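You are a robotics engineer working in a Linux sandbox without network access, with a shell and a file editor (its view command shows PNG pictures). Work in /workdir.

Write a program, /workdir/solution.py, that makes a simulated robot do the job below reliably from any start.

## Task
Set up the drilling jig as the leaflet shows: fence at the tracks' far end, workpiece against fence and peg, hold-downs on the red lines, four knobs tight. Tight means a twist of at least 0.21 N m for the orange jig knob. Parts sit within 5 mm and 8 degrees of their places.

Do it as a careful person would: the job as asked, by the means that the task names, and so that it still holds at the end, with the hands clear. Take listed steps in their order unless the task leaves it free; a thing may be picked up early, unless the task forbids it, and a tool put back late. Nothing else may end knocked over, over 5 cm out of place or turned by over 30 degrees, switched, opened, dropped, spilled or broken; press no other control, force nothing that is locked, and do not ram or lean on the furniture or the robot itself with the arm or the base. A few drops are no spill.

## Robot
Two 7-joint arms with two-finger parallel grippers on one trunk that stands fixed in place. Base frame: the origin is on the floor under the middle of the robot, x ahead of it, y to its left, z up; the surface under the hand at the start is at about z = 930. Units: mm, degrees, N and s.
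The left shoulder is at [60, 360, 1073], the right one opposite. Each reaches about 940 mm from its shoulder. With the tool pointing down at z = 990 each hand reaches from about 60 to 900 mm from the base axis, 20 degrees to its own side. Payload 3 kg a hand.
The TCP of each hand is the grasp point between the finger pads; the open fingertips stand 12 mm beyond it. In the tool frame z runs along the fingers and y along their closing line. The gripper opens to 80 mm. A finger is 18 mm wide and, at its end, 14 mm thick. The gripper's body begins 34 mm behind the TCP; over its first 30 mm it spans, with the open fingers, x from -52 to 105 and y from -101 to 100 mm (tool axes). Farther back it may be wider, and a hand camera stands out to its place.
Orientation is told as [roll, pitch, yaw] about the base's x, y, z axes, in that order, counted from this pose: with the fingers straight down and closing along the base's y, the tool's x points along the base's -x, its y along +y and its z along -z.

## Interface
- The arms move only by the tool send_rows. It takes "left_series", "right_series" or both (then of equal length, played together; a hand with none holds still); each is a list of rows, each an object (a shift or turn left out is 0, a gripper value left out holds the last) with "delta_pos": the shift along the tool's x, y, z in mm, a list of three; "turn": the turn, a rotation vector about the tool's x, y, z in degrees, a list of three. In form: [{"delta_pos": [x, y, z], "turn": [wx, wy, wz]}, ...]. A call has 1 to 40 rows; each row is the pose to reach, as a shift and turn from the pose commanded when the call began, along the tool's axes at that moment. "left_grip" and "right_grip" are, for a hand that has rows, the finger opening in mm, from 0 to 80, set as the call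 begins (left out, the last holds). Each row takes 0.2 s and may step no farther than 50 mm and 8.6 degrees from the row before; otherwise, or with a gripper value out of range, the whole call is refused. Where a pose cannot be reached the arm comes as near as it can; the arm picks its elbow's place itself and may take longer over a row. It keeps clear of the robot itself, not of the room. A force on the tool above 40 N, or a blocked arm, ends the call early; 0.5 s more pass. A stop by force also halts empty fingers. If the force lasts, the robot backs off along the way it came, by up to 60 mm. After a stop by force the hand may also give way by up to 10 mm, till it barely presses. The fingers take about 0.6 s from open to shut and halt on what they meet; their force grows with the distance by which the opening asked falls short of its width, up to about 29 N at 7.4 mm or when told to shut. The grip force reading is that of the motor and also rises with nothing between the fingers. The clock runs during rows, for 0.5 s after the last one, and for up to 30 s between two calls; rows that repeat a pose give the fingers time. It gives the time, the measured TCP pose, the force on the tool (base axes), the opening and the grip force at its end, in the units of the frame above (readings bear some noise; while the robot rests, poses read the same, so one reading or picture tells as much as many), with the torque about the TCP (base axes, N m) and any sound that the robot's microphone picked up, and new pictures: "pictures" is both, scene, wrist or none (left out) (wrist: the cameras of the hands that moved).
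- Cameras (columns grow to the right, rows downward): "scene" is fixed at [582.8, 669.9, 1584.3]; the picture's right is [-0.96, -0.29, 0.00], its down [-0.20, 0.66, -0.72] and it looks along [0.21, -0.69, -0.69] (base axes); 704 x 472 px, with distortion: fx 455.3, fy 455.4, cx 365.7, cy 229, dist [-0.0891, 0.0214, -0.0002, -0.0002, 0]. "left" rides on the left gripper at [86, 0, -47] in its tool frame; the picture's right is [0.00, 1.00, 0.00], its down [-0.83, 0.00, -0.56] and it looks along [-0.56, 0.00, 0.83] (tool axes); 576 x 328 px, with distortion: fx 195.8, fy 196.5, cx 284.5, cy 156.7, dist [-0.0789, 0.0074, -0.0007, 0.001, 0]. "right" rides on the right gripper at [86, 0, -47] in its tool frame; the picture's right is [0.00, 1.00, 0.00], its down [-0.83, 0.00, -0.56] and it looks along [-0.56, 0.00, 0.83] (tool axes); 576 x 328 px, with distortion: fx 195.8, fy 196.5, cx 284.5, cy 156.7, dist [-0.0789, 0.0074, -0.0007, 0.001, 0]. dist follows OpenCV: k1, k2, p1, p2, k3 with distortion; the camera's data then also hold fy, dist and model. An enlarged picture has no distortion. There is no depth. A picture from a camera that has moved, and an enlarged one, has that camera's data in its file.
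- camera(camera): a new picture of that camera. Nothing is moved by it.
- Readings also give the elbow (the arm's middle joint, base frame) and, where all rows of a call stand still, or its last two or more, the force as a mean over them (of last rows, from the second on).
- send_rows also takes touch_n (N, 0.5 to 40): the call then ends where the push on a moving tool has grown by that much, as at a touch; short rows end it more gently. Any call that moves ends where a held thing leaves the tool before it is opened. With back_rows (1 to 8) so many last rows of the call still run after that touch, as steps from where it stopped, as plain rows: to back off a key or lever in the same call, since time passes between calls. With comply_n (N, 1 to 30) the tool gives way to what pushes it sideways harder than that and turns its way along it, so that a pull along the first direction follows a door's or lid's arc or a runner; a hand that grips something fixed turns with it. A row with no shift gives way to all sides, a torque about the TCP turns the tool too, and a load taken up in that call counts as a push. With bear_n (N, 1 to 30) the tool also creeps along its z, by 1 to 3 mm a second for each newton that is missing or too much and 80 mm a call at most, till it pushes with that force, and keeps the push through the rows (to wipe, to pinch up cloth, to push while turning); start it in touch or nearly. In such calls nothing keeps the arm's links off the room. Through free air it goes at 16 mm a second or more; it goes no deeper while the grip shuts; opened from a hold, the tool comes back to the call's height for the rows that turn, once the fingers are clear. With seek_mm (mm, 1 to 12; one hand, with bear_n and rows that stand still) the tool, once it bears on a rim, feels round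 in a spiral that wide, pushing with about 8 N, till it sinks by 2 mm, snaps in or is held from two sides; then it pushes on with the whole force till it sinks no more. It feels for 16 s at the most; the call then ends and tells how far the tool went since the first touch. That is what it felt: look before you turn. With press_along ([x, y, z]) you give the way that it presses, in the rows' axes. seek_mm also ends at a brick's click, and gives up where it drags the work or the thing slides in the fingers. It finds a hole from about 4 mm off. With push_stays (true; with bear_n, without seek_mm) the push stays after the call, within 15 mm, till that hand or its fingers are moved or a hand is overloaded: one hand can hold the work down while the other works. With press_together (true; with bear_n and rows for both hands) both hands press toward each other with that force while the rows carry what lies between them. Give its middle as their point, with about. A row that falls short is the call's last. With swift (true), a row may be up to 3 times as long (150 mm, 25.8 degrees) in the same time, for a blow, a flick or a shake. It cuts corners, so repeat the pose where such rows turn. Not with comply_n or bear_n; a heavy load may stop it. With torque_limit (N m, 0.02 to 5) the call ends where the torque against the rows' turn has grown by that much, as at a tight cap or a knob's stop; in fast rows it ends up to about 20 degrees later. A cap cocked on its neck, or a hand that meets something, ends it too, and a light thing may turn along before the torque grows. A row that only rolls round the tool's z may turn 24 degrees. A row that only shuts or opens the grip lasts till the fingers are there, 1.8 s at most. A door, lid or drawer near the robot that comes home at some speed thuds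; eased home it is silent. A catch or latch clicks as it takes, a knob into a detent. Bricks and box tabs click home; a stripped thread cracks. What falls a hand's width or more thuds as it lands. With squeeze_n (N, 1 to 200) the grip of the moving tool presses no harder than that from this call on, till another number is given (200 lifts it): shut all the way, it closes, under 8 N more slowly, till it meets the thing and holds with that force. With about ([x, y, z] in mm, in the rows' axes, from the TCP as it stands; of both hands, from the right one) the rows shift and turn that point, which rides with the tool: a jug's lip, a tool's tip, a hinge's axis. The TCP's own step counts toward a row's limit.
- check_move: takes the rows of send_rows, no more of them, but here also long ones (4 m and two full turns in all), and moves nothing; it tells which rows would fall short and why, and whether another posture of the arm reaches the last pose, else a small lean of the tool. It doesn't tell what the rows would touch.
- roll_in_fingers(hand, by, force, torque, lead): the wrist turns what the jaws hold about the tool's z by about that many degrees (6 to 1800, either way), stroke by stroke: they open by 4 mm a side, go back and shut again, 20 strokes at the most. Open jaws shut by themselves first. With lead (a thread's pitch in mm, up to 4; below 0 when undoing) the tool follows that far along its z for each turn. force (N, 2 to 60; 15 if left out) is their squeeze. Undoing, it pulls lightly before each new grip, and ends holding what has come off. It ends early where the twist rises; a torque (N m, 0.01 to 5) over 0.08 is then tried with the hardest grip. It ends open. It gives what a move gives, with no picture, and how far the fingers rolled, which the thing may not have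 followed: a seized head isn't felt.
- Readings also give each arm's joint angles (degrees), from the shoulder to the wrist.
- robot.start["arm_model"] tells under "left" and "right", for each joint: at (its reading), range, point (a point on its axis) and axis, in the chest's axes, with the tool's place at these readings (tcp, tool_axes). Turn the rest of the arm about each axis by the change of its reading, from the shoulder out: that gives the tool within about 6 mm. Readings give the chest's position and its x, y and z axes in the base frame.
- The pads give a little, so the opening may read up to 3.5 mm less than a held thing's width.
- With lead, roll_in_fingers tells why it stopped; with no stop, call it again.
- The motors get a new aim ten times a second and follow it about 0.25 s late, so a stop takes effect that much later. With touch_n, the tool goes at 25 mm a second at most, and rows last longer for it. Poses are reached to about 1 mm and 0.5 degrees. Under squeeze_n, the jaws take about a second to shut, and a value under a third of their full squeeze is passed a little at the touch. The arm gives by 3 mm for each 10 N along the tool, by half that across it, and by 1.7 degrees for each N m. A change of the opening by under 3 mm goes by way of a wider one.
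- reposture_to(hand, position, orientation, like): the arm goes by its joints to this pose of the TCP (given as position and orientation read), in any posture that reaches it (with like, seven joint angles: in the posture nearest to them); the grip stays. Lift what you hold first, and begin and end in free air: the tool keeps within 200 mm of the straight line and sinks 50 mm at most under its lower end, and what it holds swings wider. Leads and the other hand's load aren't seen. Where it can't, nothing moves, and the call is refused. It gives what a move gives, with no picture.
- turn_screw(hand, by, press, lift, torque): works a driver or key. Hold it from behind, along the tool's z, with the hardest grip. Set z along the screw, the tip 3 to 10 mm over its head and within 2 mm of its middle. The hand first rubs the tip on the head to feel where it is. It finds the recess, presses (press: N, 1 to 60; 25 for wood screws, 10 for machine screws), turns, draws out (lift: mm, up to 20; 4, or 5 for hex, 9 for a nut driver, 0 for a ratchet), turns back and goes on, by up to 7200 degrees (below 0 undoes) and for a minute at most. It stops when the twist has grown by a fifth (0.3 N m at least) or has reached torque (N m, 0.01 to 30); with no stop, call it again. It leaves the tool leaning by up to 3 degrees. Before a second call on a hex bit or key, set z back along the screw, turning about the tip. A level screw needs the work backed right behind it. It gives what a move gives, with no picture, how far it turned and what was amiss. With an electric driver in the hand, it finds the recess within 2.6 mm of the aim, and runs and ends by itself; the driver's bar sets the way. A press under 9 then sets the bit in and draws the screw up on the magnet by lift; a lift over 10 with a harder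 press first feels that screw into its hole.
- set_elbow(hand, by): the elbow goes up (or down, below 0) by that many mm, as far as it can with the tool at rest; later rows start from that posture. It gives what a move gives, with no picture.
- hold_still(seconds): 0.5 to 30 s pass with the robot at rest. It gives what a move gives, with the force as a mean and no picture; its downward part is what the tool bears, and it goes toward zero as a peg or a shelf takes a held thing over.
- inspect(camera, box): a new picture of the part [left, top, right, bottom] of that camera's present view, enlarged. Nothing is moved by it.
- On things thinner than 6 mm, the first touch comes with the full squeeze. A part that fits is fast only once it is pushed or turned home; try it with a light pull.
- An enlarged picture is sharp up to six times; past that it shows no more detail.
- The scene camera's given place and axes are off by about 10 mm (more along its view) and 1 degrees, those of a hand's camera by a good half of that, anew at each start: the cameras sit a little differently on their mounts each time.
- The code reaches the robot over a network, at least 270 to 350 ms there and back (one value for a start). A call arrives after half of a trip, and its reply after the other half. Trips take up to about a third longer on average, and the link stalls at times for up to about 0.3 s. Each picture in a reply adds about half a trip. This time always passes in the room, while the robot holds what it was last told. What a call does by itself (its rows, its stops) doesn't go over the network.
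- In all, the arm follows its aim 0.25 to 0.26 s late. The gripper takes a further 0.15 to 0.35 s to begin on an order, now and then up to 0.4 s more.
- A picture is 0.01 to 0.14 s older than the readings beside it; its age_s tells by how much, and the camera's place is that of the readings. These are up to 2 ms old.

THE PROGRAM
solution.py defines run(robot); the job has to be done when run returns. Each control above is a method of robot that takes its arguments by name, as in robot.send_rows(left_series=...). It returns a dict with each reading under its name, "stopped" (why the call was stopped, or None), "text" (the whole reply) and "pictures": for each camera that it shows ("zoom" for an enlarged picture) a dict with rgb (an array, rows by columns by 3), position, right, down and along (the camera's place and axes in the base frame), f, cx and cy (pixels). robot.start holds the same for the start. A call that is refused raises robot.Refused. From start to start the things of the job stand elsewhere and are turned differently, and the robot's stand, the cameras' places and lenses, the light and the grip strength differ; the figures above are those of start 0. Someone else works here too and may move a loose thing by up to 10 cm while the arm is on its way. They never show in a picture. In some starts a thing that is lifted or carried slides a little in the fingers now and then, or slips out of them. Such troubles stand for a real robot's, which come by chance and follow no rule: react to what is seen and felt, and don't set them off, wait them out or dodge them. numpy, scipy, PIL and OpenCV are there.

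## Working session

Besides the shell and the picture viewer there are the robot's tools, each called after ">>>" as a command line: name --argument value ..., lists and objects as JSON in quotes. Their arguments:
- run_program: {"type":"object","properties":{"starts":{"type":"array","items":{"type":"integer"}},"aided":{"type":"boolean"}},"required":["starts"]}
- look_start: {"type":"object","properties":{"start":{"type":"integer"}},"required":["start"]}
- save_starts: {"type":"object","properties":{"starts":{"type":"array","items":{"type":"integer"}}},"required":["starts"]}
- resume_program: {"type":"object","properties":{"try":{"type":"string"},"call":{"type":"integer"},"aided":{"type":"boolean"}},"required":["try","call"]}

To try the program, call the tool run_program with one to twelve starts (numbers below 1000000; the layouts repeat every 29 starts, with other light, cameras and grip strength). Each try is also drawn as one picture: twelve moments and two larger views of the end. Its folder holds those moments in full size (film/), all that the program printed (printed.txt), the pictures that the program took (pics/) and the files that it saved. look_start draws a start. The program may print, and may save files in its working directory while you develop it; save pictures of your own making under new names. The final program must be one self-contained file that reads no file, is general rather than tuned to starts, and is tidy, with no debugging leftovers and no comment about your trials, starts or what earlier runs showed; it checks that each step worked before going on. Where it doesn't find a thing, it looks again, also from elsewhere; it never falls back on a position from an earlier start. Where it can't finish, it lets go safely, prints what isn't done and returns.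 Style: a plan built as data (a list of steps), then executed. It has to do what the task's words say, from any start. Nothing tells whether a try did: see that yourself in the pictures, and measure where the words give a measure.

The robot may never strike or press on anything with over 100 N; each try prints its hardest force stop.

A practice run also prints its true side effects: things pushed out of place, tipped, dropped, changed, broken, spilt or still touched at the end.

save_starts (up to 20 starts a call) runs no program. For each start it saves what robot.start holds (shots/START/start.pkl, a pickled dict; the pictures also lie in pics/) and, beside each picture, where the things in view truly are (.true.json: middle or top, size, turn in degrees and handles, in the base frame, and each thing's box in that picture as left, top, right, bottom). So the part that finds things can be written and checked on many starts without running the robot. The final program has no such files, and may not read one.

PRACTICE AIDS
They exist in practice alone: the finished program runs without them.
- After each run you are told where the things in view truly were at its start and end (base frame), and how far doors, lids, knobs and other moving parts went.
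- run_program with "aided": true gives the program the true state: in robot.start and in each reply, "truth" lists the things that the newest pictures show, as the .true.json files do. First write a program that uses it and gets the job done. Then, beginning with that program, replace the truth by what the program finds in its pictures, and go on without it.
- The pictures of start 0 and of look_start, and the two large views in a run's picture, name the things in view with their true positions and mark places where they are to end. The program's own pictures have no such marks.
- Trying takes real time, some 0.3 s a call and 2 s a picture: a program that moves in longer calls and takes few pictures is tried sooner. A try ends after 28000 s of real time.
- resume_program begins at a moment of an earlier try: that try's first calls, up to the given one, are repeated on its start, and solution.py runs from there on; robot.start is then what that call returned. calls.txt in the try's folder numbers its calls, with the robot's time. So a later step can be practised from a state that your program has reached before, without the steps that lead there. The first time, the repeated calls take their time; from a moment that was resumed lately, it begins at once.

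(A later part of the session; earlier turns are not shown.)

View /workdir/pics/a.png

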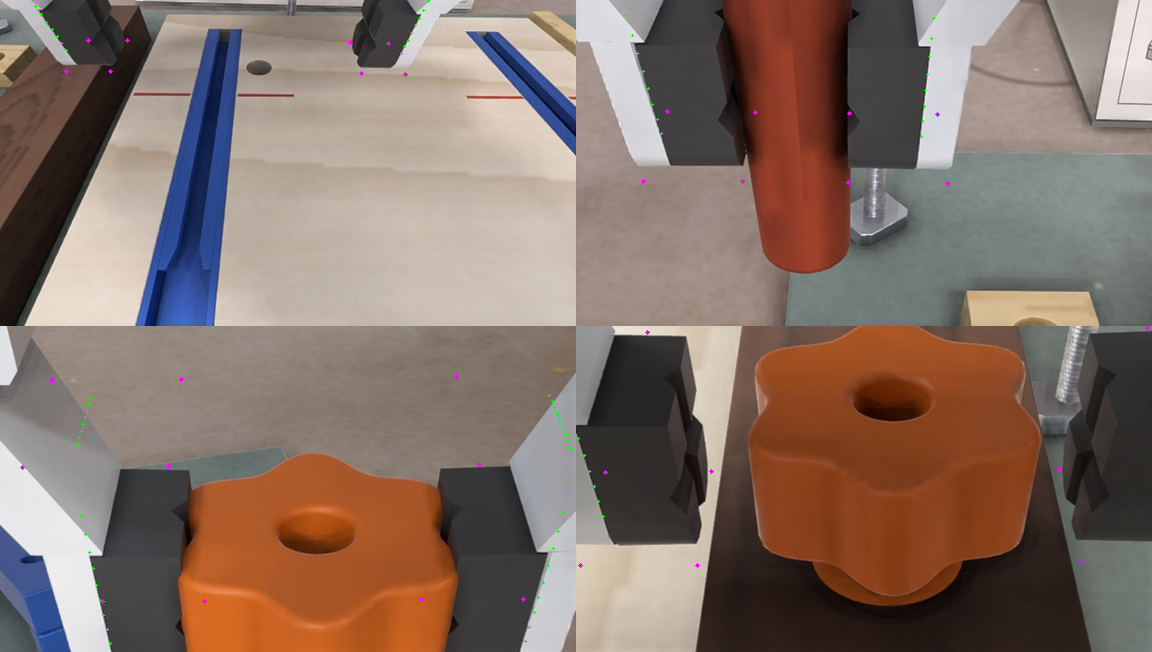

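```bash
cd /workdir && ls && ls dev runs && cat dev/lib0.py
```

```text
dev
pics
runs
shots
solution.py
start0
dev:
cal0.npy
cal0.py
cal1.py
cal2.py
cal3.py
fing.py
lib0.py
mont.py
tri.py

runs:
003_start0
004_start0
005_start0
006_start1
007_start0
008_start0
009_start0
010_start0
011_start0
import numpy as np, cv2, pickle, time
from scipy.spatial.transform import Rotation as Rot
from PIL import Image
R0=np.diag([-1.,1,-1])
def ori(r=0,p=0,y=0): return Rot.from_euler('xyz',[r,p,y],degrees=True).as_matrix()@R0
class Arm:
    def __init__(s,robot,name):
        s.robot=robot; s.n=name
        s.p=np.array(robot.start[name+'_position'],float); s.R=ori(*robot.start[name+'_orientation'])
    def rows(s,p,R,step=45,ang=8):
        d=s.R.T@(np.array(p,float)-s.p); w=Rot.from_matrix(s.R.T@R).as_rotvec(degrees=True)
        n=max(1,int(np.ceil(max(np.linalg.norm(d)/step,np.linalg.norm(w)/ang))))
        return [dict(delta_pos=list(d*k/n),turn=list(w*k/n)) for k in range(1,n+1)]
    def go(s,p,R=None,grip=None,step=45,**kw):
        R=s.R if R is None else R
        a={s.n+'_series':s.rows(p,R,step)}
        if grip is not None: a[s.n+'_grip']=grip
        r=s.robot.send_rows(**a,**kw)
        s.p=np.array(p,float); s.R=R
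        if r['stopped']:
            print('STOP',r['text'])
            s.p=np.array(r[s.n+'_position'],float); s.R=ori(*r[s.n+'_orientation'])
        return r
def save(pic,name):
    Image.fromarray(pic['rgb']).save(name+'.png'); pickle.dump(pic,open(name+'.pkl','wb'))
def project(pic,P):
    d=np.atleast_2d(P)-pic['position']; z=d@pic['along']; x=d@pic['right']/z; y=d@pic['down']/z
    if 'dist' in pic:
        k1,k2,p1,p2,k3=pic['dist']; r=x*x+y*y; f=1+k1*r+k2*r*r+k3*r**3
        x,y=x*f+2*p1*x*y+p2*(r+2*x*x), y*f+p1*(r+2*y*y)+2*p2*x*y
    return np.c_[pic['f']*x+pic['cx'],pic.get('fy',pic['f'])*y+pic['cy']]
def zoom(robot,cam,pic,P,w,name):
    u,v=project(pic,P)[0]; h=w*328/576; u=np.clip(u,w/2,576-w/2); v=np.clip(v,h/2,328-h/2)
    r=robot.inspect(camera=cam,box=[int(u-w/2),int(v-h/2),int(u+w/2),int(v+h/2)]); save(r['pictures']['zoom'],name); print(name,r['text'])
def show(A,r,tag=''):
    n=A.n; extra=[l for l in r['text'].split('\n') if not l.startswith(('left_','right_','clock','chest','left joints','right joints'))]
    print(tag,'t',r['clock'],'p',r[n+'_position'],'o',r[n+'_orientation'],'F',r[n+'_force'],'M',r[n+'_moment'],'gap',r[n+'_finger_gap'],r[n+'_grip_force'],extra or '')
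    return r
def go(A,p,R=None,tag='',grip=None,step=45,ang=8,still=0,**kw):
    R=A.R if R is None else R
    rows=A.rows(p,R,step,ang); rows+=[rows[-1]]*still
    a={A.n+'_series':rows}
    if grip is not None: a[A.n+'_grip']=grip
    r=A.robot.send_rows(**a,**kw); A.p=np.array(p,float); A.R=R
    if r['stopped']: A.p=np.array(r[A.n+'_position'],float); A.R=ori(*r[A.n+'_orientation'])
    A.r=r
    if tag: show(A,r,tag)
    return r
def nomcam(A):
    Rm=ori(*A.r[A.n+'_orientation']); pm=np.array(A.r[A.n+'_position'])
    return dict(position=pm+Rm@[86,0,-47],right=Rm@[0,1,0],down=Rm@[-.8265,0,-.563],along=Rm@[-.563,0,.8265],f=195.8,cx=284.5,cy=156.7,dist=[-0.0789,0.0074,0,0,0])
def snap(A,P,w,name,h=None):
    u,v=project(nomcam(A),P)[0]; h=h or w*328/576; u=np.clip(u,w/2,576-w/2); v=np.clip(v,h/2,328-h/2)
    pic=A.robot.inspect(camera=A.n,box=[int(u-w/2),int(v-h/2),int(u+w/2),int(v+h/2)])['pictures']['zoom']
    pic.update(hand=A.n,p=np.array(A.r[A.n+'_position']),R=ori(*A.r[A.n+'_orientation']),gap=A.r[A.n+'_finger_gap']); save(pic,name); return pic
def meas(A): return np.array(A.r[A.n+'_position'])
def nudge(A,p,tol=.35,n=4,w=(1,1,1)):
    p=np.array(p,float)
    for k in range(n):
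        e=p-meas(A)
        if np.abs(e*w).max()<=tol: break
        go(A,A.p+e*.8)
    print('nudged',k,(meas(A)-p).round(1))
def Rz(a): return Rot.from_euler('z',a,degrees=True).as_matrix()
```

```bash
cd /workdir && cat dev/cal0.py && cat dev/cal3.py && cat dev/fing.py && cat dev/mont.py
```

```text
import pickle,numpy as np,cv2,sys
from scipy.spatial.transform import Rotation as Rot
from scipy.optimize import least_squares
from scipy.ndimage import map_coordinates,gaussian_filter1d
log=pickle.load(open('/workdir/runs/007_start0/log.pkl','rb'))
T=np.array([710,-10,978.])
M0=np.array([[0,1,0],[-.8267,0,-.5627],[-.5627,0,.8267]]).T; M0/=np.linalg.norm(M0,axis=0)
def cam(e,m,src):
    pic=e['pic']
    if src=='pic':
        C=np.c_[pic['right'],pic['down'],pic['along']]; o=pic['position']
    else:
        C=e['R']@M0; o=e['p']+e['R']@[86,0,-47]
    return C@Rot.from_rotvec(m[3:],degrees=True).as_matrix(), o+C@m[:3]
def proj(pic,C,o,P):
    d=(P-o)@C; return np.c_[pic['f']*d[:,0]/d[:,2]+pic['cx'],pic['f']*d[:,1]/d[:,2]+pic['cy']],d[:,2]
names=['hw','xe','xl','lw','hx','hy','hr','ri','ro','tc','r2']; g0=np.array([14.5,97,20,1.25,51,73,8.7,50,148,100,16.])
def model(g):
    hw,xe,xl,lw,hx,hy,hr,ri,ro,tc,r2=g; P=[];N=[];K=[]
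    def seg(a,b,n,k,m):
        for t in (np.arange(m)+.5)/m: P.append([*(np.array(a)*(1-t)+np.array(b)*t),0]); N.append([*n,0]); K.append(k)
    for s in(1,-1):
        for q in(1,-1):
            seg((-118,s*tc+q*hw),(94,s*tc+q*hw),(0,q),0,50)
            seg((xe,s*tc+q*7),(xe,s*tc+q*13),(1,0),0,4)
            seg((-120,s*tc+q*12),(-120,s*tc+q*13),(-1,0),9,0)
            seg((xl+q*lw,s*53),(xl+q*lw,s*82),(q,0),1,10); seg((xl+q*lw,s*118),(xl+q*lw,s*145),(q,0),1,10)
        seg((xl-.3,s*ri),(xl+.3,s*ri),(0,-s),1,2); seg((xl-.3,s*ro),(xl+.3,s*ro),(0,s),1,2)
        seg((-117,s*150),(117,s*150),(0,s),3,20)
    seg((120,-147),(120,147),(1,0),3,20)
    seg((-120,-80),(-120,80),(-1,0),3,20)
    for a in np.arange(24)*np.pi/12: P.append([hx+hr*np.cos(a),hy+hr*np.sin(a),0]); N.append([np.cos(a),np.sin(a),0]); K.append(2)
    return np.array(P)+T,np.array(N,float),np.array(K)
def chans(rgb):
    f=rgb.astype(float); r,g,b=f[...,0],f[...,1],f[...,2]
    return [(b*.0-r)/150+0*g,-(g+b)/250*.8+r/400,-(r+g+b)/250,(r+g+b)/400]
def measure(e,m,g,src,rad):
    pic=e['pic']; C,o=cam(e,m,src); P,N,K=model(g); uv,z=proj(pic,C,o,P)
    t=proj(pic,C,o,P+.1*np.cross([0,0,1],N))[0]-uv; t/=np.linalg.norm(t,axis=1)[:,None]; n=np.c_[t[:,1],-t[:,0]]
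    n*=np.sign(((proj(pic,C,o,P+.1*N)[0]-uv)*n).sum(1))[:,None]
    h,w=pic['rgb'].shape[:2]; ok=(z>10)&(uv[:,0]>3)&(uv[:,0]<w-3)&(uv[:,1]>3)&(uv[:,1]<h-3)
    ch=chans(pic['rgb']); out=[]
    for i in np.where(ok)[0]:
        R=max(3,rad*pic['f']/z[i]); s=np.arange(-R,R,.25); q=uv[i]+s[:,None]*n[i]
        pr=-gaussian_filter1d(map_coordinates(ch[K[i]],[q[:,1],q[:,0]],order=1,mode='nearest'),4,order=1)*4
        j=pr.argmax()
        if pr[j]>.07 and 0<j<len(s)-1: out.append((i,*q[j],*n[i],z[i]/pic['f']))
    return np.array(out)
def solve(src,verbose=True):
    x=np.r_[np.zeros(12),g0]
    for rad in (8,8,5,3,2,1.2,1,1):
        obs=[measure(e,x[:6] if e['hand']=='left' else x[6:12],x[12:],src,rad) for e in log]
        def res(x,split=False):
            P=model(x[12:])[0]; r=[]
            for e,ob in zip(log,obs):
                if not len(ob): r.append(np.zeros(0)); continue
                C,o=cam(e,x[:6] if e['hand']=='left' else x[6:12],src); uv,_=proj(e['pic'],C,o,P[ob[:,0].astype(int)])
                r.append(((uv-ob[:,1:3])*ob[:,3:5]).sum(1)*ob[:,5])
            return r if split else np.r_[np.concatenate(r),(x[12:]-g0)*(.01 if rad<4 else 30)]
        x=least_squares(res,x,loss='cauchy',f_scale=rad/5).x
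    r=res(x,True)
    print(src,x[:6].round(2),x[6:12].round(2),dict(zip(names,x[12:].round(2).tolist())))
    print([f"{e['name']}{np.median(abs(q)):.2f}" for e,q in zip(log,r) if len(q)], np.median(abs(np.concatenate(r))))
    return x
if __name__=='__main__':
    x=solve('tcp'); x=solve('pic'); np.save('/workdir/dev/cal0.npy',x)
import cal0
from cal0 import *
L=pickle.load(open('/workdir/runs/009_start0/log.pkl','rb'))
for k in (3,9,20): 
    pic=L[k][2]; log.append(dict(pic=pic,p=pic['p'],R=pic['R'],hand='left',name='z'))
for n in ('peg_over','bolt_down','bolt_free'):
    pic=pickle.load(open(f'/workdir/runs/008_start0/{n}.pkl','rb')); log.append(dict(pic=pic,p=pic['p'],R=pic['R'],hand='left',name=n[-4:]))
x=np.r_[-8.1,.94,14.37,.04,-.18,-.44,3.82,4.76,-6.56,.07,.15,.35,13,97.5,20,1.25,48,73,8.3,52,148,100,16.,1,1,0,0,0,0,0,0]
m=lambda x,e:x[:6] if e['hand']=='left' else x[6:12]
def sc(e,x):
    k=e['hand']!='left'; return dict(e,pic=dict(e['pic'],f=e['pic']['f']*x[23+k]),p=e['p']+x[25+3*k:28+3*k])
for free in ([],[23,24],[25,26,27,28,29,30],list(range(23,31))):
  y=x.copy(); idx=list(range(22))+free
  for rad in (2,1.2,1):
    obs=[measure(sc(e,y),m(y,e),y[12:23],'tcp',rad) for e in log]
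    def res(v,split=False):
        y[idx]=v; P=model(y[12:23])[0]; r=[]
        for e,ob in zip(log,obs):
            e=sc(e,y); C,o=cam(e,m(y,e),'tcp'); uv,_=proj(e['pic'],C,o,P[ob[:,0].astype(int)])
            r.append(((uv-ob[:,1:3])*ob[:,3:5]).sum(1)*ob[:,5])
        return r if split else np.concatenate(r)
    v=least_squares(res,y[idx],loss='cauchy',f_scale=.25).x
  r=res(v,True); print(y[:12].round(2),y[12:22].round(2),y[23:].round(3)); print(' '.join(f"{e['name']}{np.median(abs(q)):.2f}" for e,q in zip(log,r)), np.median(abs(np.concatenate(r))))
e=sc(log[23],y); C,o=cam(e,m(y,e),'tcp'); im=cv2.resize(e['pic']['rgb'],None,fx=2,fy=2,interpolation=cv2.INTER_CUBIC)
for u in proj(e['pic'],C,o,model(y[12:23])[0])[0]: cv2.circle(im,tuple((u*2+.5).round().astype(int).tolist()),1,(0,255,0),-1)
cv2.imwrite('/workdir/pics/a.png',im[...,::-1])
import cal0
from cal0 import *
M={'left':np.array([-8.0,1.2,14.3,.09,-.22,-.43]),'right':np.array([3.75,5.0,-6.7,.14,.18,.32])}
pics=[dict(e['pic'],hand=e['hand'],gap=e['gap']) for e in log if e['pic']['f']<300]
for n in ['008_start0/peg_in','008_start0/bolt_in','011_start0/knob_in','011_start0/roll1','011_start0/roll2','011_start0/touch','010_start0/rbolt']: pics.append(pickle.load(open(f'/workdir/runs/{n}.pkl','rb')))
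def camt(h): m=M[h]; return M0@Rot.from_rotvec(m[3:],degrees=True).as_matrix(), np.array([86,0,-47])+M0@m[:3]
def fm(g,gap):
    x,t,z,x2,t2=g; P=[];D=[];N=[]
    for s in (1,-1):
        for k in np.linspace(.1,.75,10):
            P.append([x+(x2-x)*k,s*(gap/2+t+(t2-t)*k),z+(12-z)*k]); D.append([x2-x,0,12-z]); N.append([0,s,0])
            P.append([x-2*x*k,s*(gap/2+t),z]); D.append([1,0,0]); N.append([0,s,0])
    return np.array(P),np.array(D,float),np.array(N,float)
g=np.array([9,10,-10,9,10.])
for rad in (3,2,1,.7,.7):
    obs=[]
    for pic in pics:
        C,o=camt(pic['hand']); P,D,N=fm(g,pic['gap']); uv,z=proj(pic,C,o,P); t=proj(pic,C,o,P+.01*D)[0]-uv; t/=np.linalg.norm(t,axis=1)[:,None]; n=np.c_[t[:,1],-t[:,0]]
        n*=np.sign(((proj(pic,C,o,P+.1*N)[0]-uv)*n).sum(1))[:,None]; ch=pic['rgb'].mean(2)/255; out=[]
        for i in range(len(P)):
            if not(3<uv[i,0]<573 and 3<uv[i,1]<323): continue
            R=max(3,rad*pic['f']/z[i]); s=np.arange(-R,R,.1); q=uv[i]+s[:,None]*n[i]
            pr=gaussian_filter1d(map_coordinates(ch,[q[:,1],q[:,0]],order=1,mode='nearest'),8,order=1)*10; j=pr.argmax()
            if pr[j]>.03: out.append((i,*q[j],*n[i],z[i]/pic['f']))
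        obs.append(np.array(out).reshape(-1,6))
    def res(g):
        return [((proj(p,*camt(p['hand']),fm(g,p['gap'])[0][ob[:,0].astype(int)])[0]-ob[:,1:3])*ob[:,3:5]).sum(1)*ob[:,5] for p,ob in zip(pics,obs)]
    g=least_squares(lambda g:np.concatenate(res(g)),g,loss='cauchy',f_scale=.2).x
print(g.round(2),[(p['hand'][0],p['gap'],len(r),round(float(np.median(abs(r))),2)) for p,r in zip(pics,res(g)) if len(r)])
ims=[]
for pic in (pics[1],pics[-7],pics[-5],pics[-4]):
    im=pic['rgb'].copy(); C,o=camt(pic['hand'])
    for u in proj(pic,C,o,fm(g,pic['gap'])[0])[0]: cv2.circle(im,tuple(u.round().astype(int).tolist()),1,(0,255,0),-1)
    for u in proj(pic,C,o,np.array([[x,s*(pic['gap']/2+y),z] for x in(9,-9) for s in (1,-1) for y in (0,14) for z in (12,g[2])]))[0]: cv2.circle(im,tuple(u.round().astype(int).tolist()),2,(255,0,255),-1)
    ims.append(im[::-1,::-1])
cv2.imwrite('/workdir/pics/a.png',np.vstack([np.hstack(ims[:2]),np.hstack(ims[2:])])[...,::-1])
import sys,numpy as np
from PIL import Image
# usage: mont.py out cols [r] files
out,cols=sys.argv[1],int(sys.argv[2]); fs=sys.argv[3:]; rot=fs[0]=='r'
if rot: fs=fs[1:]
ims=[Image.open(f).convert('RGB') for f in fs]
if rot: ims=[i.rotate(180) for i in ims]
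w=max(i.width for i in ims); h=max(i.height for i in ims)
M=Image.new('RGB',(w*cols,h*((len(ims)+cols-1)//cols)))
for k,i in enumerate(ims): M.paste(i,(k%cols*w,k//cols*h))
M.save(out)
```

View /workdir/start0/pics/000_scene.png

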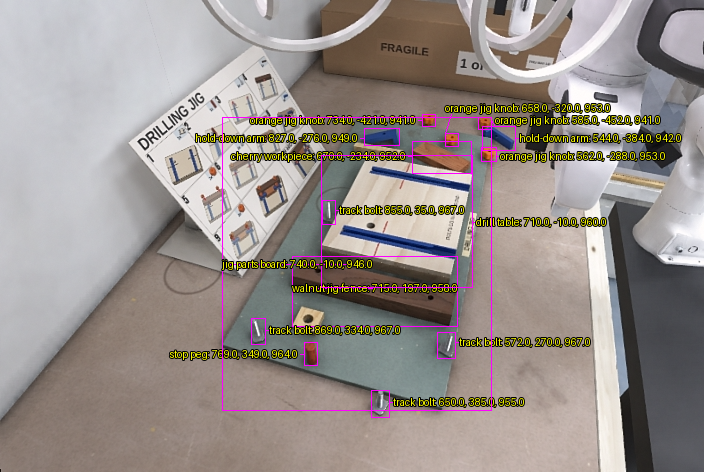

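```bash
cd /workdir && ls shots/0 shots/0/pics && cat shots/0/pics/000_scene.true.json | head -c 2500; echo; ls runs/005_start0 runs/006_start1 runs/008_start0 runs/010_start0 runs/011_start0; cat solution.py | tail -50
```

```text
shots/0:
pics
start.pkl

shots/0/pics:
000_left.json
000_left.png
000_left.true.json
000_right.json
000_right.png
000_right.true.json
000_scene.json
000_scene.png
000_scene.true.json
{"time_s": 0.0, "things": [{"name": "stop peg", "centre": [769.0, 349.0, 964.0], "size": [16.0, 16.0, 45.0], "yaw": 142.0, "tilt": 0, "foot_top_z": [942.0, 987.0], "box": [304, 342, 317, 365]}, {"name": "walnut jig fence", "centre": [715.0, 197.0, 958.0], "size": [280.0, 50.0, 32.0], "yaw": 0.0, "tilt": 0, "foot_top_z": [942.0, 974.0], "box": [292, 256, 457, 326]}, {"name": "cherry workpiece", "centre": [670.0, -234.0, 952.0], "size": [130.0, 56.0, 20.0], "yaw": -24.0, "tilt": 0, "foot_top_z": [942.0, 962.0], "box": [412, 141, 471, 173]}, {"name": "hold-down arm", "centre": [544.0, -384.0, 942.0], "size": [82.0, 24.0, 32.0], "yaw": -41.0, "tilt": 90, "foot_top_z": [930.0, 954.0], "box": [482, 126, 515, 150]}, {"name": "hold-down arm", "centre": [827.0, -276.0, 949.0], "size": [82.0, 24.0, 32.0], "yaw": -166.0, "tilt": 16, "foot_top_z": [923.0, 976.0], "box": [364, 128, 399, 145]}, {"name": "track bolt", "centre": [650.0, 385.0, 955.0], "size": [19.0, 24.0, 49.0], "yaw": -16.0, "tilt": 0, "foot_top_z": [930.0, 979.0], "box": [371, 390, 389, 417]}, {"name": "track bolt", "centre": [869.0, 334.0, 967.0], "size": [19.0, 24.0, 49.0], "yaw": 39.0, "tilt": 0, "foot_top_z": [942.0, 991.0], "box": [251, 318, 265, 344]}, {"name": "track bolt", "centre": [572.0, 270.0, 967.0], "size": [19.0, 24.0, 49.0], "yaw": -109.0, "tilt": 0, "foot_top_z": [942.0, 991.0], "box": [437, 332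, 455, 358]}, {"name": "track bolt", "centre": [855.0, 35.0, 967.0], "size": [19.0, 24.0, 49.0], "yaw": -89.0, "tilt": 0, "foot_top_z": [942.0, 991.0], "box": [322, 200, 335, 224]}, {"name": "orange jig knob", "centre": [562.0, -288.0, 953.0], "size": [30.0, 35.0, 22.0], "yaw": 174.0, "tilt": 0, "foot_top_z": [942.0, 964.0], "box": [481, 147, 496, 161]}, {"name": "orange jig knob", "centre": [585.0, -452.0, 941.0], "size": [30.0, 35.0, 22.0], "yaw": 25.0, "tilt": 0, "foot_top_z": [930.0, 952.0], "box": [478, 117, 491, 129]}, {"name": "orange jig knob", "centre": [658.0, -320.0, 953.0], "size": [30.0, 35.0, 22.0], "yaw": -105.0, "tilt": 0, "foot_top_z": [942.0, 964.0], "box": [445, 133, 458, 146]}, {"name": "orange jig knob", "centre": [734.0, -421.0, 941.0], "size": [30.0, 35.0, 22.0], "yaw": 99.0, "tilt": 0, "foot_top_z": [930.0, 952.0], "box": [422, 114, 435, 126]}, {"name": "drill table", "centre": [710.0, -10.0, 960.0], "size": [300.0, 240.0, 36.0], "yaw": -90.0, "tilt": 0, "foot_top_z": [942.0, 978.0], "box": [321, 155, 472, 287]}, {"name": "jig parts board", "centre": [740.0, -10.0, 946.0],
runs/005_start0:
calls.txt
f0.pkl
f0.png
f1.pkl
f1.png
film
film.png
front.pkl
front.png
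p0.pkl
p0.png
p1.pkl
p1.png
p2.pkl
p2.png
p3.pkl
p3.png
pics
printed.txt
r0.pkl
r0.png
r1.pkl
r1.png
r2.pkl
r2.png
r3.pkl
r3.png
r4.pkl
r4.png
solution.py
t0.pkl
t0.png
t1.pkl
t1.png
t2.pkl
t2.png
t3.pkl
t3.png
t4.pkl
t4.png
top.pkl
top.png
top2.pkl
top2.png
top3.pkl
top3.png

runs/006_start1:
calls.txt
film
film.png
h0.pkl
h0.png
h1.pkl
h1.png
h2.pkl
h2.png
h3.pkl
h3.png
h4.pkl
h4.png
h5.pkl
h5.png
h6.pkl
h6.png
h7.pkl
h7.png
h8.pkl
h8.png
k0.pkl
k0.png
k1.pkl
k1.png
k2.pkl
k2.png
k3.pkl
k3.png
k4.pkl
k4.png
pics
printed.txt
solution.py

runs/008_start0:
bolt_down.pkl
bolt_down.png
bolt_end.pkl
bolt_end.png
bolt_free.pkl
bolt_free.png
bolt_in.pkl
bolt_in.png
bolt_over.pkl
bolt_over.png
calls.txt
film
film.png
peg_in.pkl
peg_in.png
peg_over.pkl
peg_over.png
pics
printed.txt
solution.py

runs/010_start0:
calls.txt
fence_off.pkl
fence_off.png
film
film.png
floor-110.pkl
floor-110.png
floor90.pkl
floor90.png
pics
printed.txt
rbolt.pkl
rbolt.png
solution.py

runs/011_start0:
calls.txt
fence_over.pkl
fence_over.png
film
film.png
knob_in.pkl
knob_in.png
pics
printed.txt
roll1.pkl
roll1.png
roll2.pkl
roll2.png
solution.py
tip.pkl
tip.png
touch.pkl
touch.png
    return r
def go(A,p,R=None,tag='',grip=None,step=45,ang=8,still=0,**kw):
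    R=A.R if R is None else R
    rows=A.rows(p,R,step,ang); rows+=[rows[-1]]*still
    a={A.n+'_series':rows}
    if grip is not None: a[A.n+'_grip']=grip
    r=A.robot.send_rows(**a,**kw); A.p=np.array(p,float); A.R=R
    if r['stopped']: A.p=np.array(r[A.n+'_position'],float); A.R=ori(*r[A.n+'_orientation'])
    A.r=r
    if tag: show(A,r,tag)
    return r
def nomcam(A):
    Rm=ori(*A.r[A.n+'_orientation']); pm=np.array(A.r[A.n+'_position'])
    return dict(position=pm+Rm@[86,0,-47],right=Rm@[0,1,0],down=Rm@[-.8265,0,-.563],along=Rm@[-.563,0,.8265],f=195.8,cx=284.5,cy=156.7,dist=[-0.0789,0.0074,0,0,0])
def snap(A,P,w,name,h=None):
    u,v=project(nomcam(A),P)[0]; h=h or w*328/576; u=np.clip(u,w/2,576-w/2); v=np.clip(v,h/2,328-h/2)
    pic=A.robot.inspect(camera=A.n,box=[int(u-w/2),int(v-h/2),int(u+w/2),int(v+h/2)])['pictures']['zoom']
    pic.update(hand=A.n,p=np.array(A.r[A.n+'_position']),R=ori(*A.r[A.n+'_orientation']),gap=A.r[A.n+'_finger_gap']); save(pic,name); return pic
def meas(A): return np.array(A.r[A.n+'_position'])
def nudge(A,p,tol=.35,n=4,w=(1,1,1)):
    p=np.array(p,float)
    for k in range(n):
        e=p-meas(A)
        if np.abs(e*w).max()<=tol: break
        go(A,A.p+e*.8)
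    print('nudged',k,(meas(A)-p).round(1))
def Rz(a): return Rot.from_euler('z',a,degrees=True).as_matrix()
def run(robot):
    L=Arm(robot,'left'); Rr=Arm(robot,'right'); L.r=Rr.r=robot.start
    Rf=Rot.from_euler('x',-20,degrees=True).as_matrix()@ori(0,0,90)
    go(L,[679.3,130.6,1060],Rf,tag='pre',grip=70); go(L,[679.3,130.6,1005],step=20); nudge(L,[679.3,130.6,1005],.6); go(L,L.p,grip=0,tag='shut')
    off=meas(L)-[679.3,90.6,978]; off[0]=0; print(L.r['left_joint angles'])
    go(L,L.p+[0,0,50],tag='lift'); t=np.array([795.7,-10.5,978])+off
    go(L,t+[0,0,44],tag='over'); nudge(L,t+[0,0,44],.4); print(L.r['left_joint angles'])
    snap(L,[795,-60,1040],300,'fence_over')
    go(L,L.p-[0,0,48],touch_n=4,step=5,tag='down'); print(meas(L)-t)
    go(L,L.p,grip=66,tag='open'); go(L,L.p+[-10,20,60]); go(L,[600,200,1080],ori(0,0,0),grip=75)
    go(Rr,[658,-320,1040],ori(0,0,-15),grip=50); go(Rr,[658,-320,961],step=20); nudge(Rr,[658,-320,961],.5); go(Rr,Rr.p,grip=0,tag='shut'); h=meas(Rr)[2]-942
    go(Rr,Rr.p+[0,0,100]); snap(Rr,meas(Rr),130,'knob_in')
    t=np.array([795.2,-110.3,1016.5+h+5])
    go(Rr,t+[-30,0,15],ori(0,0,0)); snap(Rr,[795,-110,1015],110,'tip')
    go(Rr,t,step=10); nudge(Rr,t,.35)
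    go(Rr,Rr.p-[0,0,14],touch_n=3,step=2,tag='touch'); print('bottom',meas(Rr)[2]-h)
    snap(Rr,[795,-110,1015],110,'touch')
    for k in range(3):
        go(Rr,Rr.p,Rz(-30)@Rr.R,tag='turn',bear_n=4,still=1); Rr.p=meas(Rr); print('bottom',meas(Rr)[2]-h)
    r=robot.roll_in_fingers(hand='right',by=720,lead=1.25,torque=.3); show(Rr,r,'roll'); Rr.r=r
    snap(Rr,[795,-110,1015],130,'roll1')
    r=robot.roll_in_fingers(hand='right',by=1800,lead=1.25,torque=.3); show(Rr,r,'roll'); Rr.r=r
    snap(Rr,[795,-110,1015],130,'roll2')
```

```bash
cd /workdir && python3 - <<'E'
import json,glob,numpy as np
for s in range(29):
    th={}
    for f in glob.glob(f'shots/{s}/pics/*.true.json'):
        d=json.load(open(f)); d=d if isinstance(d,list) else d.get('things',d)
        for t in d:
            k=(t['name'],tuple(np.round(t.get('middle',t.get('top')))))
            th[k]=t
    if s==0: print(list(th.values())[:3])
    break
E
```

```text
AttributeError: 'NoneType' object has no attribute 'rint'

The above exception was the direct cause of the following exception:

Traceback (most recent call last):
  File "<stdin>", line 7, in <module>
TypeError: loop of ufunc does not support argument 0 of type NoneType which has no callable rint method
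```

```bash
cd /workdir && cat > dev/truth.py <<'E'
import json,glob,numpy as np
def truth(s):
    th={}
    for f in glob.glob(f'/workdir/shots/{s}/pics/*.true.json'):
        for t in json.load(open(f))['things']:
            th[(t['name'],tuple(t['centre']))]=t
    return list(th.values())
if __name__=='__main__':
    ab={'stop peg':'P','walnut jig fence':'F','cherry workpiece':'W','hold-down arm':'H','track bolt':'B','orange jig knob':'K'}
    for s in range(29):
        T=truth(s); tb=[t for t in T if t['name']=='drill table'][0]['centre']
        out=[]
        for k in ab:
            for t in T:
                if t['name']==k:
                    c=t['centre']; out.append(f"{ab[k]}({c[0]-tb[0]:.0f},{c[1]-tb[1]:.0f},{c[2]:.0f} y{t['yaw']:.0f}"+(f" T{t['tilt']}" if t['tilt'] else '')+')')
        print(s,tb[:2],' '.join(out))
E
python3 dev/truth.py
```

```text
0 [710.0, -10.0] P(59,359,964 y142) F(5,207,958 y0) W(-40,-224,952 y-24) H(-166,-374,942 y-41 T90) H(117,-266,949 y-166 T16) B(-60,395,955 y-16) B(159,344,967 y39) B(-138,280,967 y-109) B(145,45,967 y-89) K(-148,-278,953 y174) K(-125,-442,941 y25) K(-52,-310,953 y-105) K(24,-411,941 y99)
1 [710.0, -60.0] P(190,300,964 y117) F(5,207,958 y0) W(-55,-209,952 y0) H(-44,-428,937 y39 T16) H(81,-265,949 y-126 T16) B(-180,183,955 y-22) B(-118,417,955 y155) B(-29,418,937 y89 T98) B(-188,295,955 y-10) K(-203,-236,941 y-170 T180) K(-170,-366,941 y168) K(-88,-314,953 y-111) K(-20,-350,953 y-180)
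2 [710.0, -60.0] P(140,317,964 y-126) F(50,217,958 y179) W(-55,-209,952 y0) H(-176,-277,943 y166 T6) H(130,-316,949 y92 T16) B(132,278,967 y16) B(-154,390,955 y60) B(-191,151,955 y-96) B(51,367,967 y-146) K(-95,-285,953 y-180) K(-160,-392,941 y-124) K(44,-325,953 y-144) K(-27,-445,941 y-80)
3 [710.0, 90.0] P(100,346,964 y169) F(5,207,958 y0) W(-55,-209,952 y0) H(-100,-422,937 y-124 T16) H(125,-357,949 y142 T16) B(-38,256,967 y78) B(69,403,955 y-111) B(20,422,955 y-46) B(-131,308,967 y-51) K(-176,-290,945 y-70 T90) K(-173,-401,941 y17) K(-20,-285,953 y-180) K(-7,-422,941 y-57)
4 [710.0, 40.0] P(132,285,964 y93) F(5,207,958 y0) W(-55,-209,952 y0) H(-183,-137,942 y-74 T90) H(-125,-421,937 y-122 T16) B(92,399,955 y11) B(-72,260,967 y111) B(178,264,967 y99) B(196,206,967 y127) K(-95,-285,953 y180) K(-73,-358,953 y3) K(68,-234,953 y-27) K(34,-336,953 y161)
5 [760.0, -10.0] P(48,260,964 y147) F(5,207,958 y0) W(-55,-209,952 y0) H(15,-427,937 y-64 T16) H(-167,-196,943 y117 T6) B(-28,419,955 y170) B(-162,131,955 y-17) B(-181,236,955 y10) B(-188,308,955 y10) K(-111,-288,953 y-6) K(-197,-284,941 y154 T180) K(-47,-271,953 y-174) K(30,-326,953 y-123)
6 [710.0, 40.0] P(148,352,964 y-125) F(5,207,958 y0) W(-55,-209,952 y0) H(-180,-114,937 y91 T16) H(146,-327,949 y72 T16) B(-7,425,938 y-6 T101) B(-52,396,955 y8) B(194,193,967 y53) B(199,147,967 y39) K(-82,-268,953 y-2) K(-118,-346,953 y48) K(55,-292,953 y1) K(66,-362,953 y158)
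7 [710.0, 40.0] P(179,322,964 y39) F(5,207,958 y0) W(-55,-209,952 y0) H(100,-226,958 y-128) H(75,-420,937 y153 T16) B(-187,305,955 y-115) B(133,337,967 y135) B(-166,67,955 y106) B(-121,282,967 y-34) K(-175,-247,941 y103) K(-121,-314,953 y150) K(2,-298,953 y73) K(-62,-408,941 y-87)
8 [710.0, 40.0] P(83,394,952 y167) F(15,231,958 y1) W(-55,-209,952 y0) H(55,-224,955 y109 T34) H(140,-241,958 y-90) B(5,355,967 y85) B(82,336,967 y-76) B(151,38,967 y-108) B(-38,393,955 y22) K(-201,-290,941 y175 T180) K(-87,-393,941 y82) K(-43,-275,953 y-44) K(26,-416,941 y36)
9 [710.0, -10.0] P(54,268,964 y-129) F(25,200,958 y5) W(-55,-209,952 y0) H(80,-241,958 y-90) H(22,-408,937 y-16 T16) B(61,393,955 y23) B(-130,299,967 y103) B(112,368,967 y-98) B(166,295,967 y167) K(-95,-319,953 y-28) K(-99,-449,941 y14) K(34,-300,953 y-5) K(-40,-426,941 y-158)
10 [710.0, 40.0] P(167,269,964 y-27) F(5,207,958 y0) W(-55,-209,952 y0) H(111,-383,950 y-144 T90) H(70,-300,949 y21 T16) B(-197,12,937 y-6 T98) B(68,342,967 y22) B(-148,337,967 y124) B(-97,420,955 y-53) K(-95,-285,953 y-180) K(-164,-311,945 y79 T90) K(-42,-274,953 y9) K(-46,-435,941 y-91)
11 [710.0, 90.0] P(94,348,964 y-128) F(2,248,958 y163) W(-55,-209,952 y0) H(70,-210,958 y-118) H(76,-388,943 y-78 T6) B(-147,348,967 y-50) B(-161,64,955 y-177) B(140,362,967 y-130) B(194,277,967 y83) K(-95,-285,953 y180) K(-95,-350,953 y180) K(7,-285,953 y-119) K(65,-317,953 y-84)
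12 [710.0, 40.0] P(113,367,964 y-171) F(5,207,958 y0) W(-55,-209,952 y0) H(106,-212,958 y-74) H(81,-404,942 y8 T90) B(-34,316,967 y-23) B(-23,431,955 y156) B(-185,253,955 y-55) B(134,326,967 y135) K(-173,-293,941 y-131) K(-138,-432,941 y-148) K(-2,-285,953 y-111) K(-43,-363,953 y70)
13 [710.0, 40.0] P(177,333,964 y103) F(47,190,958 y1) W(-55,-209,952 y0) H(100,-191,958 y156) H(121,-353,949 y-163 T16) B(34,252,967 y100) B(134,355,967 y-37) B(164,260,967 y-66) B(-181,376,955 y-135) K(-122,-285,953 y-117) K(-90,-443,941 y-149) K(-30,-325,953 y128) K(29,-425,941 y147)
14 [710.0, 40.0] P(135,369,964 y-79) F(-27,210,958 y-6) W(-55,-209,952 y0) H(16,-411,943 y-95 T6) H(140,-241,958 y-90) B(-31,416,955 y-45) B(-166,126,955 y-96) B(-100,388,955 y77) B(-195,356,937 y-171 T98) K(-95,-285,953 y180) K(-155,-388,945 y179 T90) K(26,-321,953 y-12) K(-56,-432,941 y14)
15 [710.0, 40.0] P(15,405,938 y10 T90) F(5,207,958 y0) W(-55,-209,952 y0) H(157,-253,949 y-134 T16) H(70,-402,942 y-174 T90) B(-134,335,967 y-4) B(-180,6,955 y161) B(-177,254,955 y94) B(-47,285,967 y-156) K(-172,-250,941 y-104) K(-181,-366,941 y11) K(5,-298,953 y88) K(-25,-408,941 y77)
16 [760.0, 90.0] P(106,338,964 y-23) F(5,207,958 y0) W(-55,-209,952 y0) H(-33,-425,937 y150 T16) H(83,-250,949 y0 T16) B(-94,421,938 y3 T101) B(-147,11,967 y44) B(177,268,967 y145) B(-184,339,955 y57) K(-147,-323,953 y109) K(-95,-350,953 y-180) K(43,-327,953 y125) K(-20,-350,953 y-180)
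17 [710.0, 40.0] P(144,323,964 y178) F(5,207,958 y0) W(-55,-209,952 y0) H(101,-375,943 y-124 T6) H(110,-266,949 y95 T16) B(70,372,967 y14) B(27,294,967 y-164) B(-8,428,955 y-47) B(-166,300,955 y151) K(-176,-301,941 y-12) K(-110,-405,941 y81) K(-66,-297,953 y102) K(32,-324,953 y-170)
18 [710.0, 40.0] P(111,348,964 y-156) F(-35,212,958 y-177) W(-55,-209,952 y0) H(47,-271,949 y-8 T16) H(144,-313,949 y-70 T16) B(164,338,967 y-90) B(-178,294,955 y104) B(-167,95,955 y139) B(192,279,967 y78) K(-95,-285,953 y180) K(-75,-361,953 y67) K(-20,-285,953 y180) K(63,-392,941 y162)
19 [710.0, 40.0] P(59,341,964 y59) F(5,207,958 y0) W(-55,-209,952 y0) H(50,-345,948 y87 T18) H(127,-271,949 y-113 T16) B(87,394,955 y107) B(-166,240,955 y-104) B(30,302,967 y-104) B(184,221,967 y-150) K(-187,-226,941 y-22) K(-176,-349,941 y-145) K(-10,-276,953 y41) K(-94,-387,943 y5 T11)
20 [710.0, -60.0] P(177,273,964 y114) F(5,207,958 y0) W(-55,-209,952 y0) H(77,-288,949 y-1 T16) H(-73,-421,937 y-88 T16) B(-176,24,955 y50) B(24,426,955 y-146) B(174,105,967 y-4) B(-59,259,967 y-104) K(-191,-268,941 y105) K(-186,-379,941 y-85) K(0,-290,953 y97) K(-97,-345,953 y45)
21 [710.0, 40.0] P(120,320,964 y-170) F(5,207,958 y0) W(-55,-209,952 y0) H(109,-223,958 y-134) H(-160,-314,943 y-129 T6) B(55,401,955 y159) B(49,290,967 y144) B(-164,398,955 y58) B(-104,350,967 y92) K(-95,-285,953 y180) K(-111,-425,941 y-24) K(41,-323,953 y14) K(-23,-421,941 y-107)
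22 [760.0, 90.0] P(185,325,964 y5) F(5,207,958 y0) W(-55,-209,952 y0) H(-142,-372,944 y106 T25) H(156,-356,949 y-152 T16) B(29,412,955 y-175) B(40,275,967 y-39) B(-177,97,955 y-128) B(-26,423,955 y-158) K(-95,-285,953 y180) K(-73,-358,953 y53) K(65,-320,953 y154) K(-45,-436,941 y158)
23 [710.0, -10.0] P(62,410,938 y9 T90) F(5,207,958 y0) W(-55,-209,952 y0) H(-32,-420,937 y-47 T16) H(113,-297,949 y55 T16) B(23,389,955 y-147) B(-188,107,937 y9 T98) B(173,272,967 y47) B(-195,260,937 y179 T98) K(-132,-273,953 y178) K(-73,-314,953 y-115) K(8,-289,953 y128) K(4,-357,953 y59)
24 [710.0, -10.0] P(70,365,964 y-164) F(5,207,958 y0) W(-55,-209,952 y0) H(-106,-345,949 y1 T16) H(67,-281,949 y141 T16) B(-31,306,967 y-29) B(-176,199,955 y-99) B(-24,369,967 y-34) B(142,333,967 y168) K(-95,-285,953 y180) K(-76,-399,941 y73) K(-24,-308,953 y146) K(56,-398,941 y136)
25 [710.0, 40.0] P(154,339,964 y-9) F(5,207,958 y0) W(-55,-209,952 y0) H(-120,-444,937 y12 T16) H(27,-358,943 y-72 T6) B(126,293,967 y16) B(48,322,967 y-94) B(146,-29,967 y-180) B(31,269,967 y154) K(-198,-309,941 y-68 T180) K(-81,-362,953 y-123) K(-20,-285,953 y180) K(-26,-450,941 y100)
26 [710.0, 40.0] P(45,369,964 y-30) F(-13,218,958 y-176) W(-55,-209,952 y0) H(129,-275,949 y-30 T16) H(82,-381,943 y-165 T6) B(170,287,967 y-59) B(128,366,967 y122) B(196,110,967 y-47) B(-140,277,967 y75) K(-168,-302,941 y101) K(-140,-409,941 y11 T180) K(-35,-324,953 y-145) K(-59,-399,941 y-92)
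27 [760.0, -10.0] P(69,396,952 y-65) F(5,207,958 y0) W(-55,-209,952 y0) H(-176,-367,942 y93 T90) H(104,-331,949 y-21 T16) B(-144,307,967 y41) B(-178,129,955 y-144) B(-121,417,938 y0 T101) B(152,55,967 y39) K(-95,-285,953 y-180) K(-94,-406,945 y-11 T90) K(9,-282,953 y-81) K(86,-398,941 y90)
28 [710.0, 40.0] P(69,402,952 y166) F(5,207,958 y0) W(-55,-209,952 y0) H(-67,-463,937 y85 T16) H(-182,-387,937 y95 T16) B(35,308,967 y104) B(51,360,967 y-67) B(-46,420,938 y-2 T101) B(-190,351,938 y-91 T101) K(-187,-261,941 y-138) K(-122,-335,953 y82) K(-20,-285,953 y180) K(-20,-350,953 y180)
```

```bash
cd /workdir && python3 dev/mont.py pics/a.png 3 r runs/006_start1/h[0-8].png runs/006_start1/k[0-2].png
```

```text
(no output)
```

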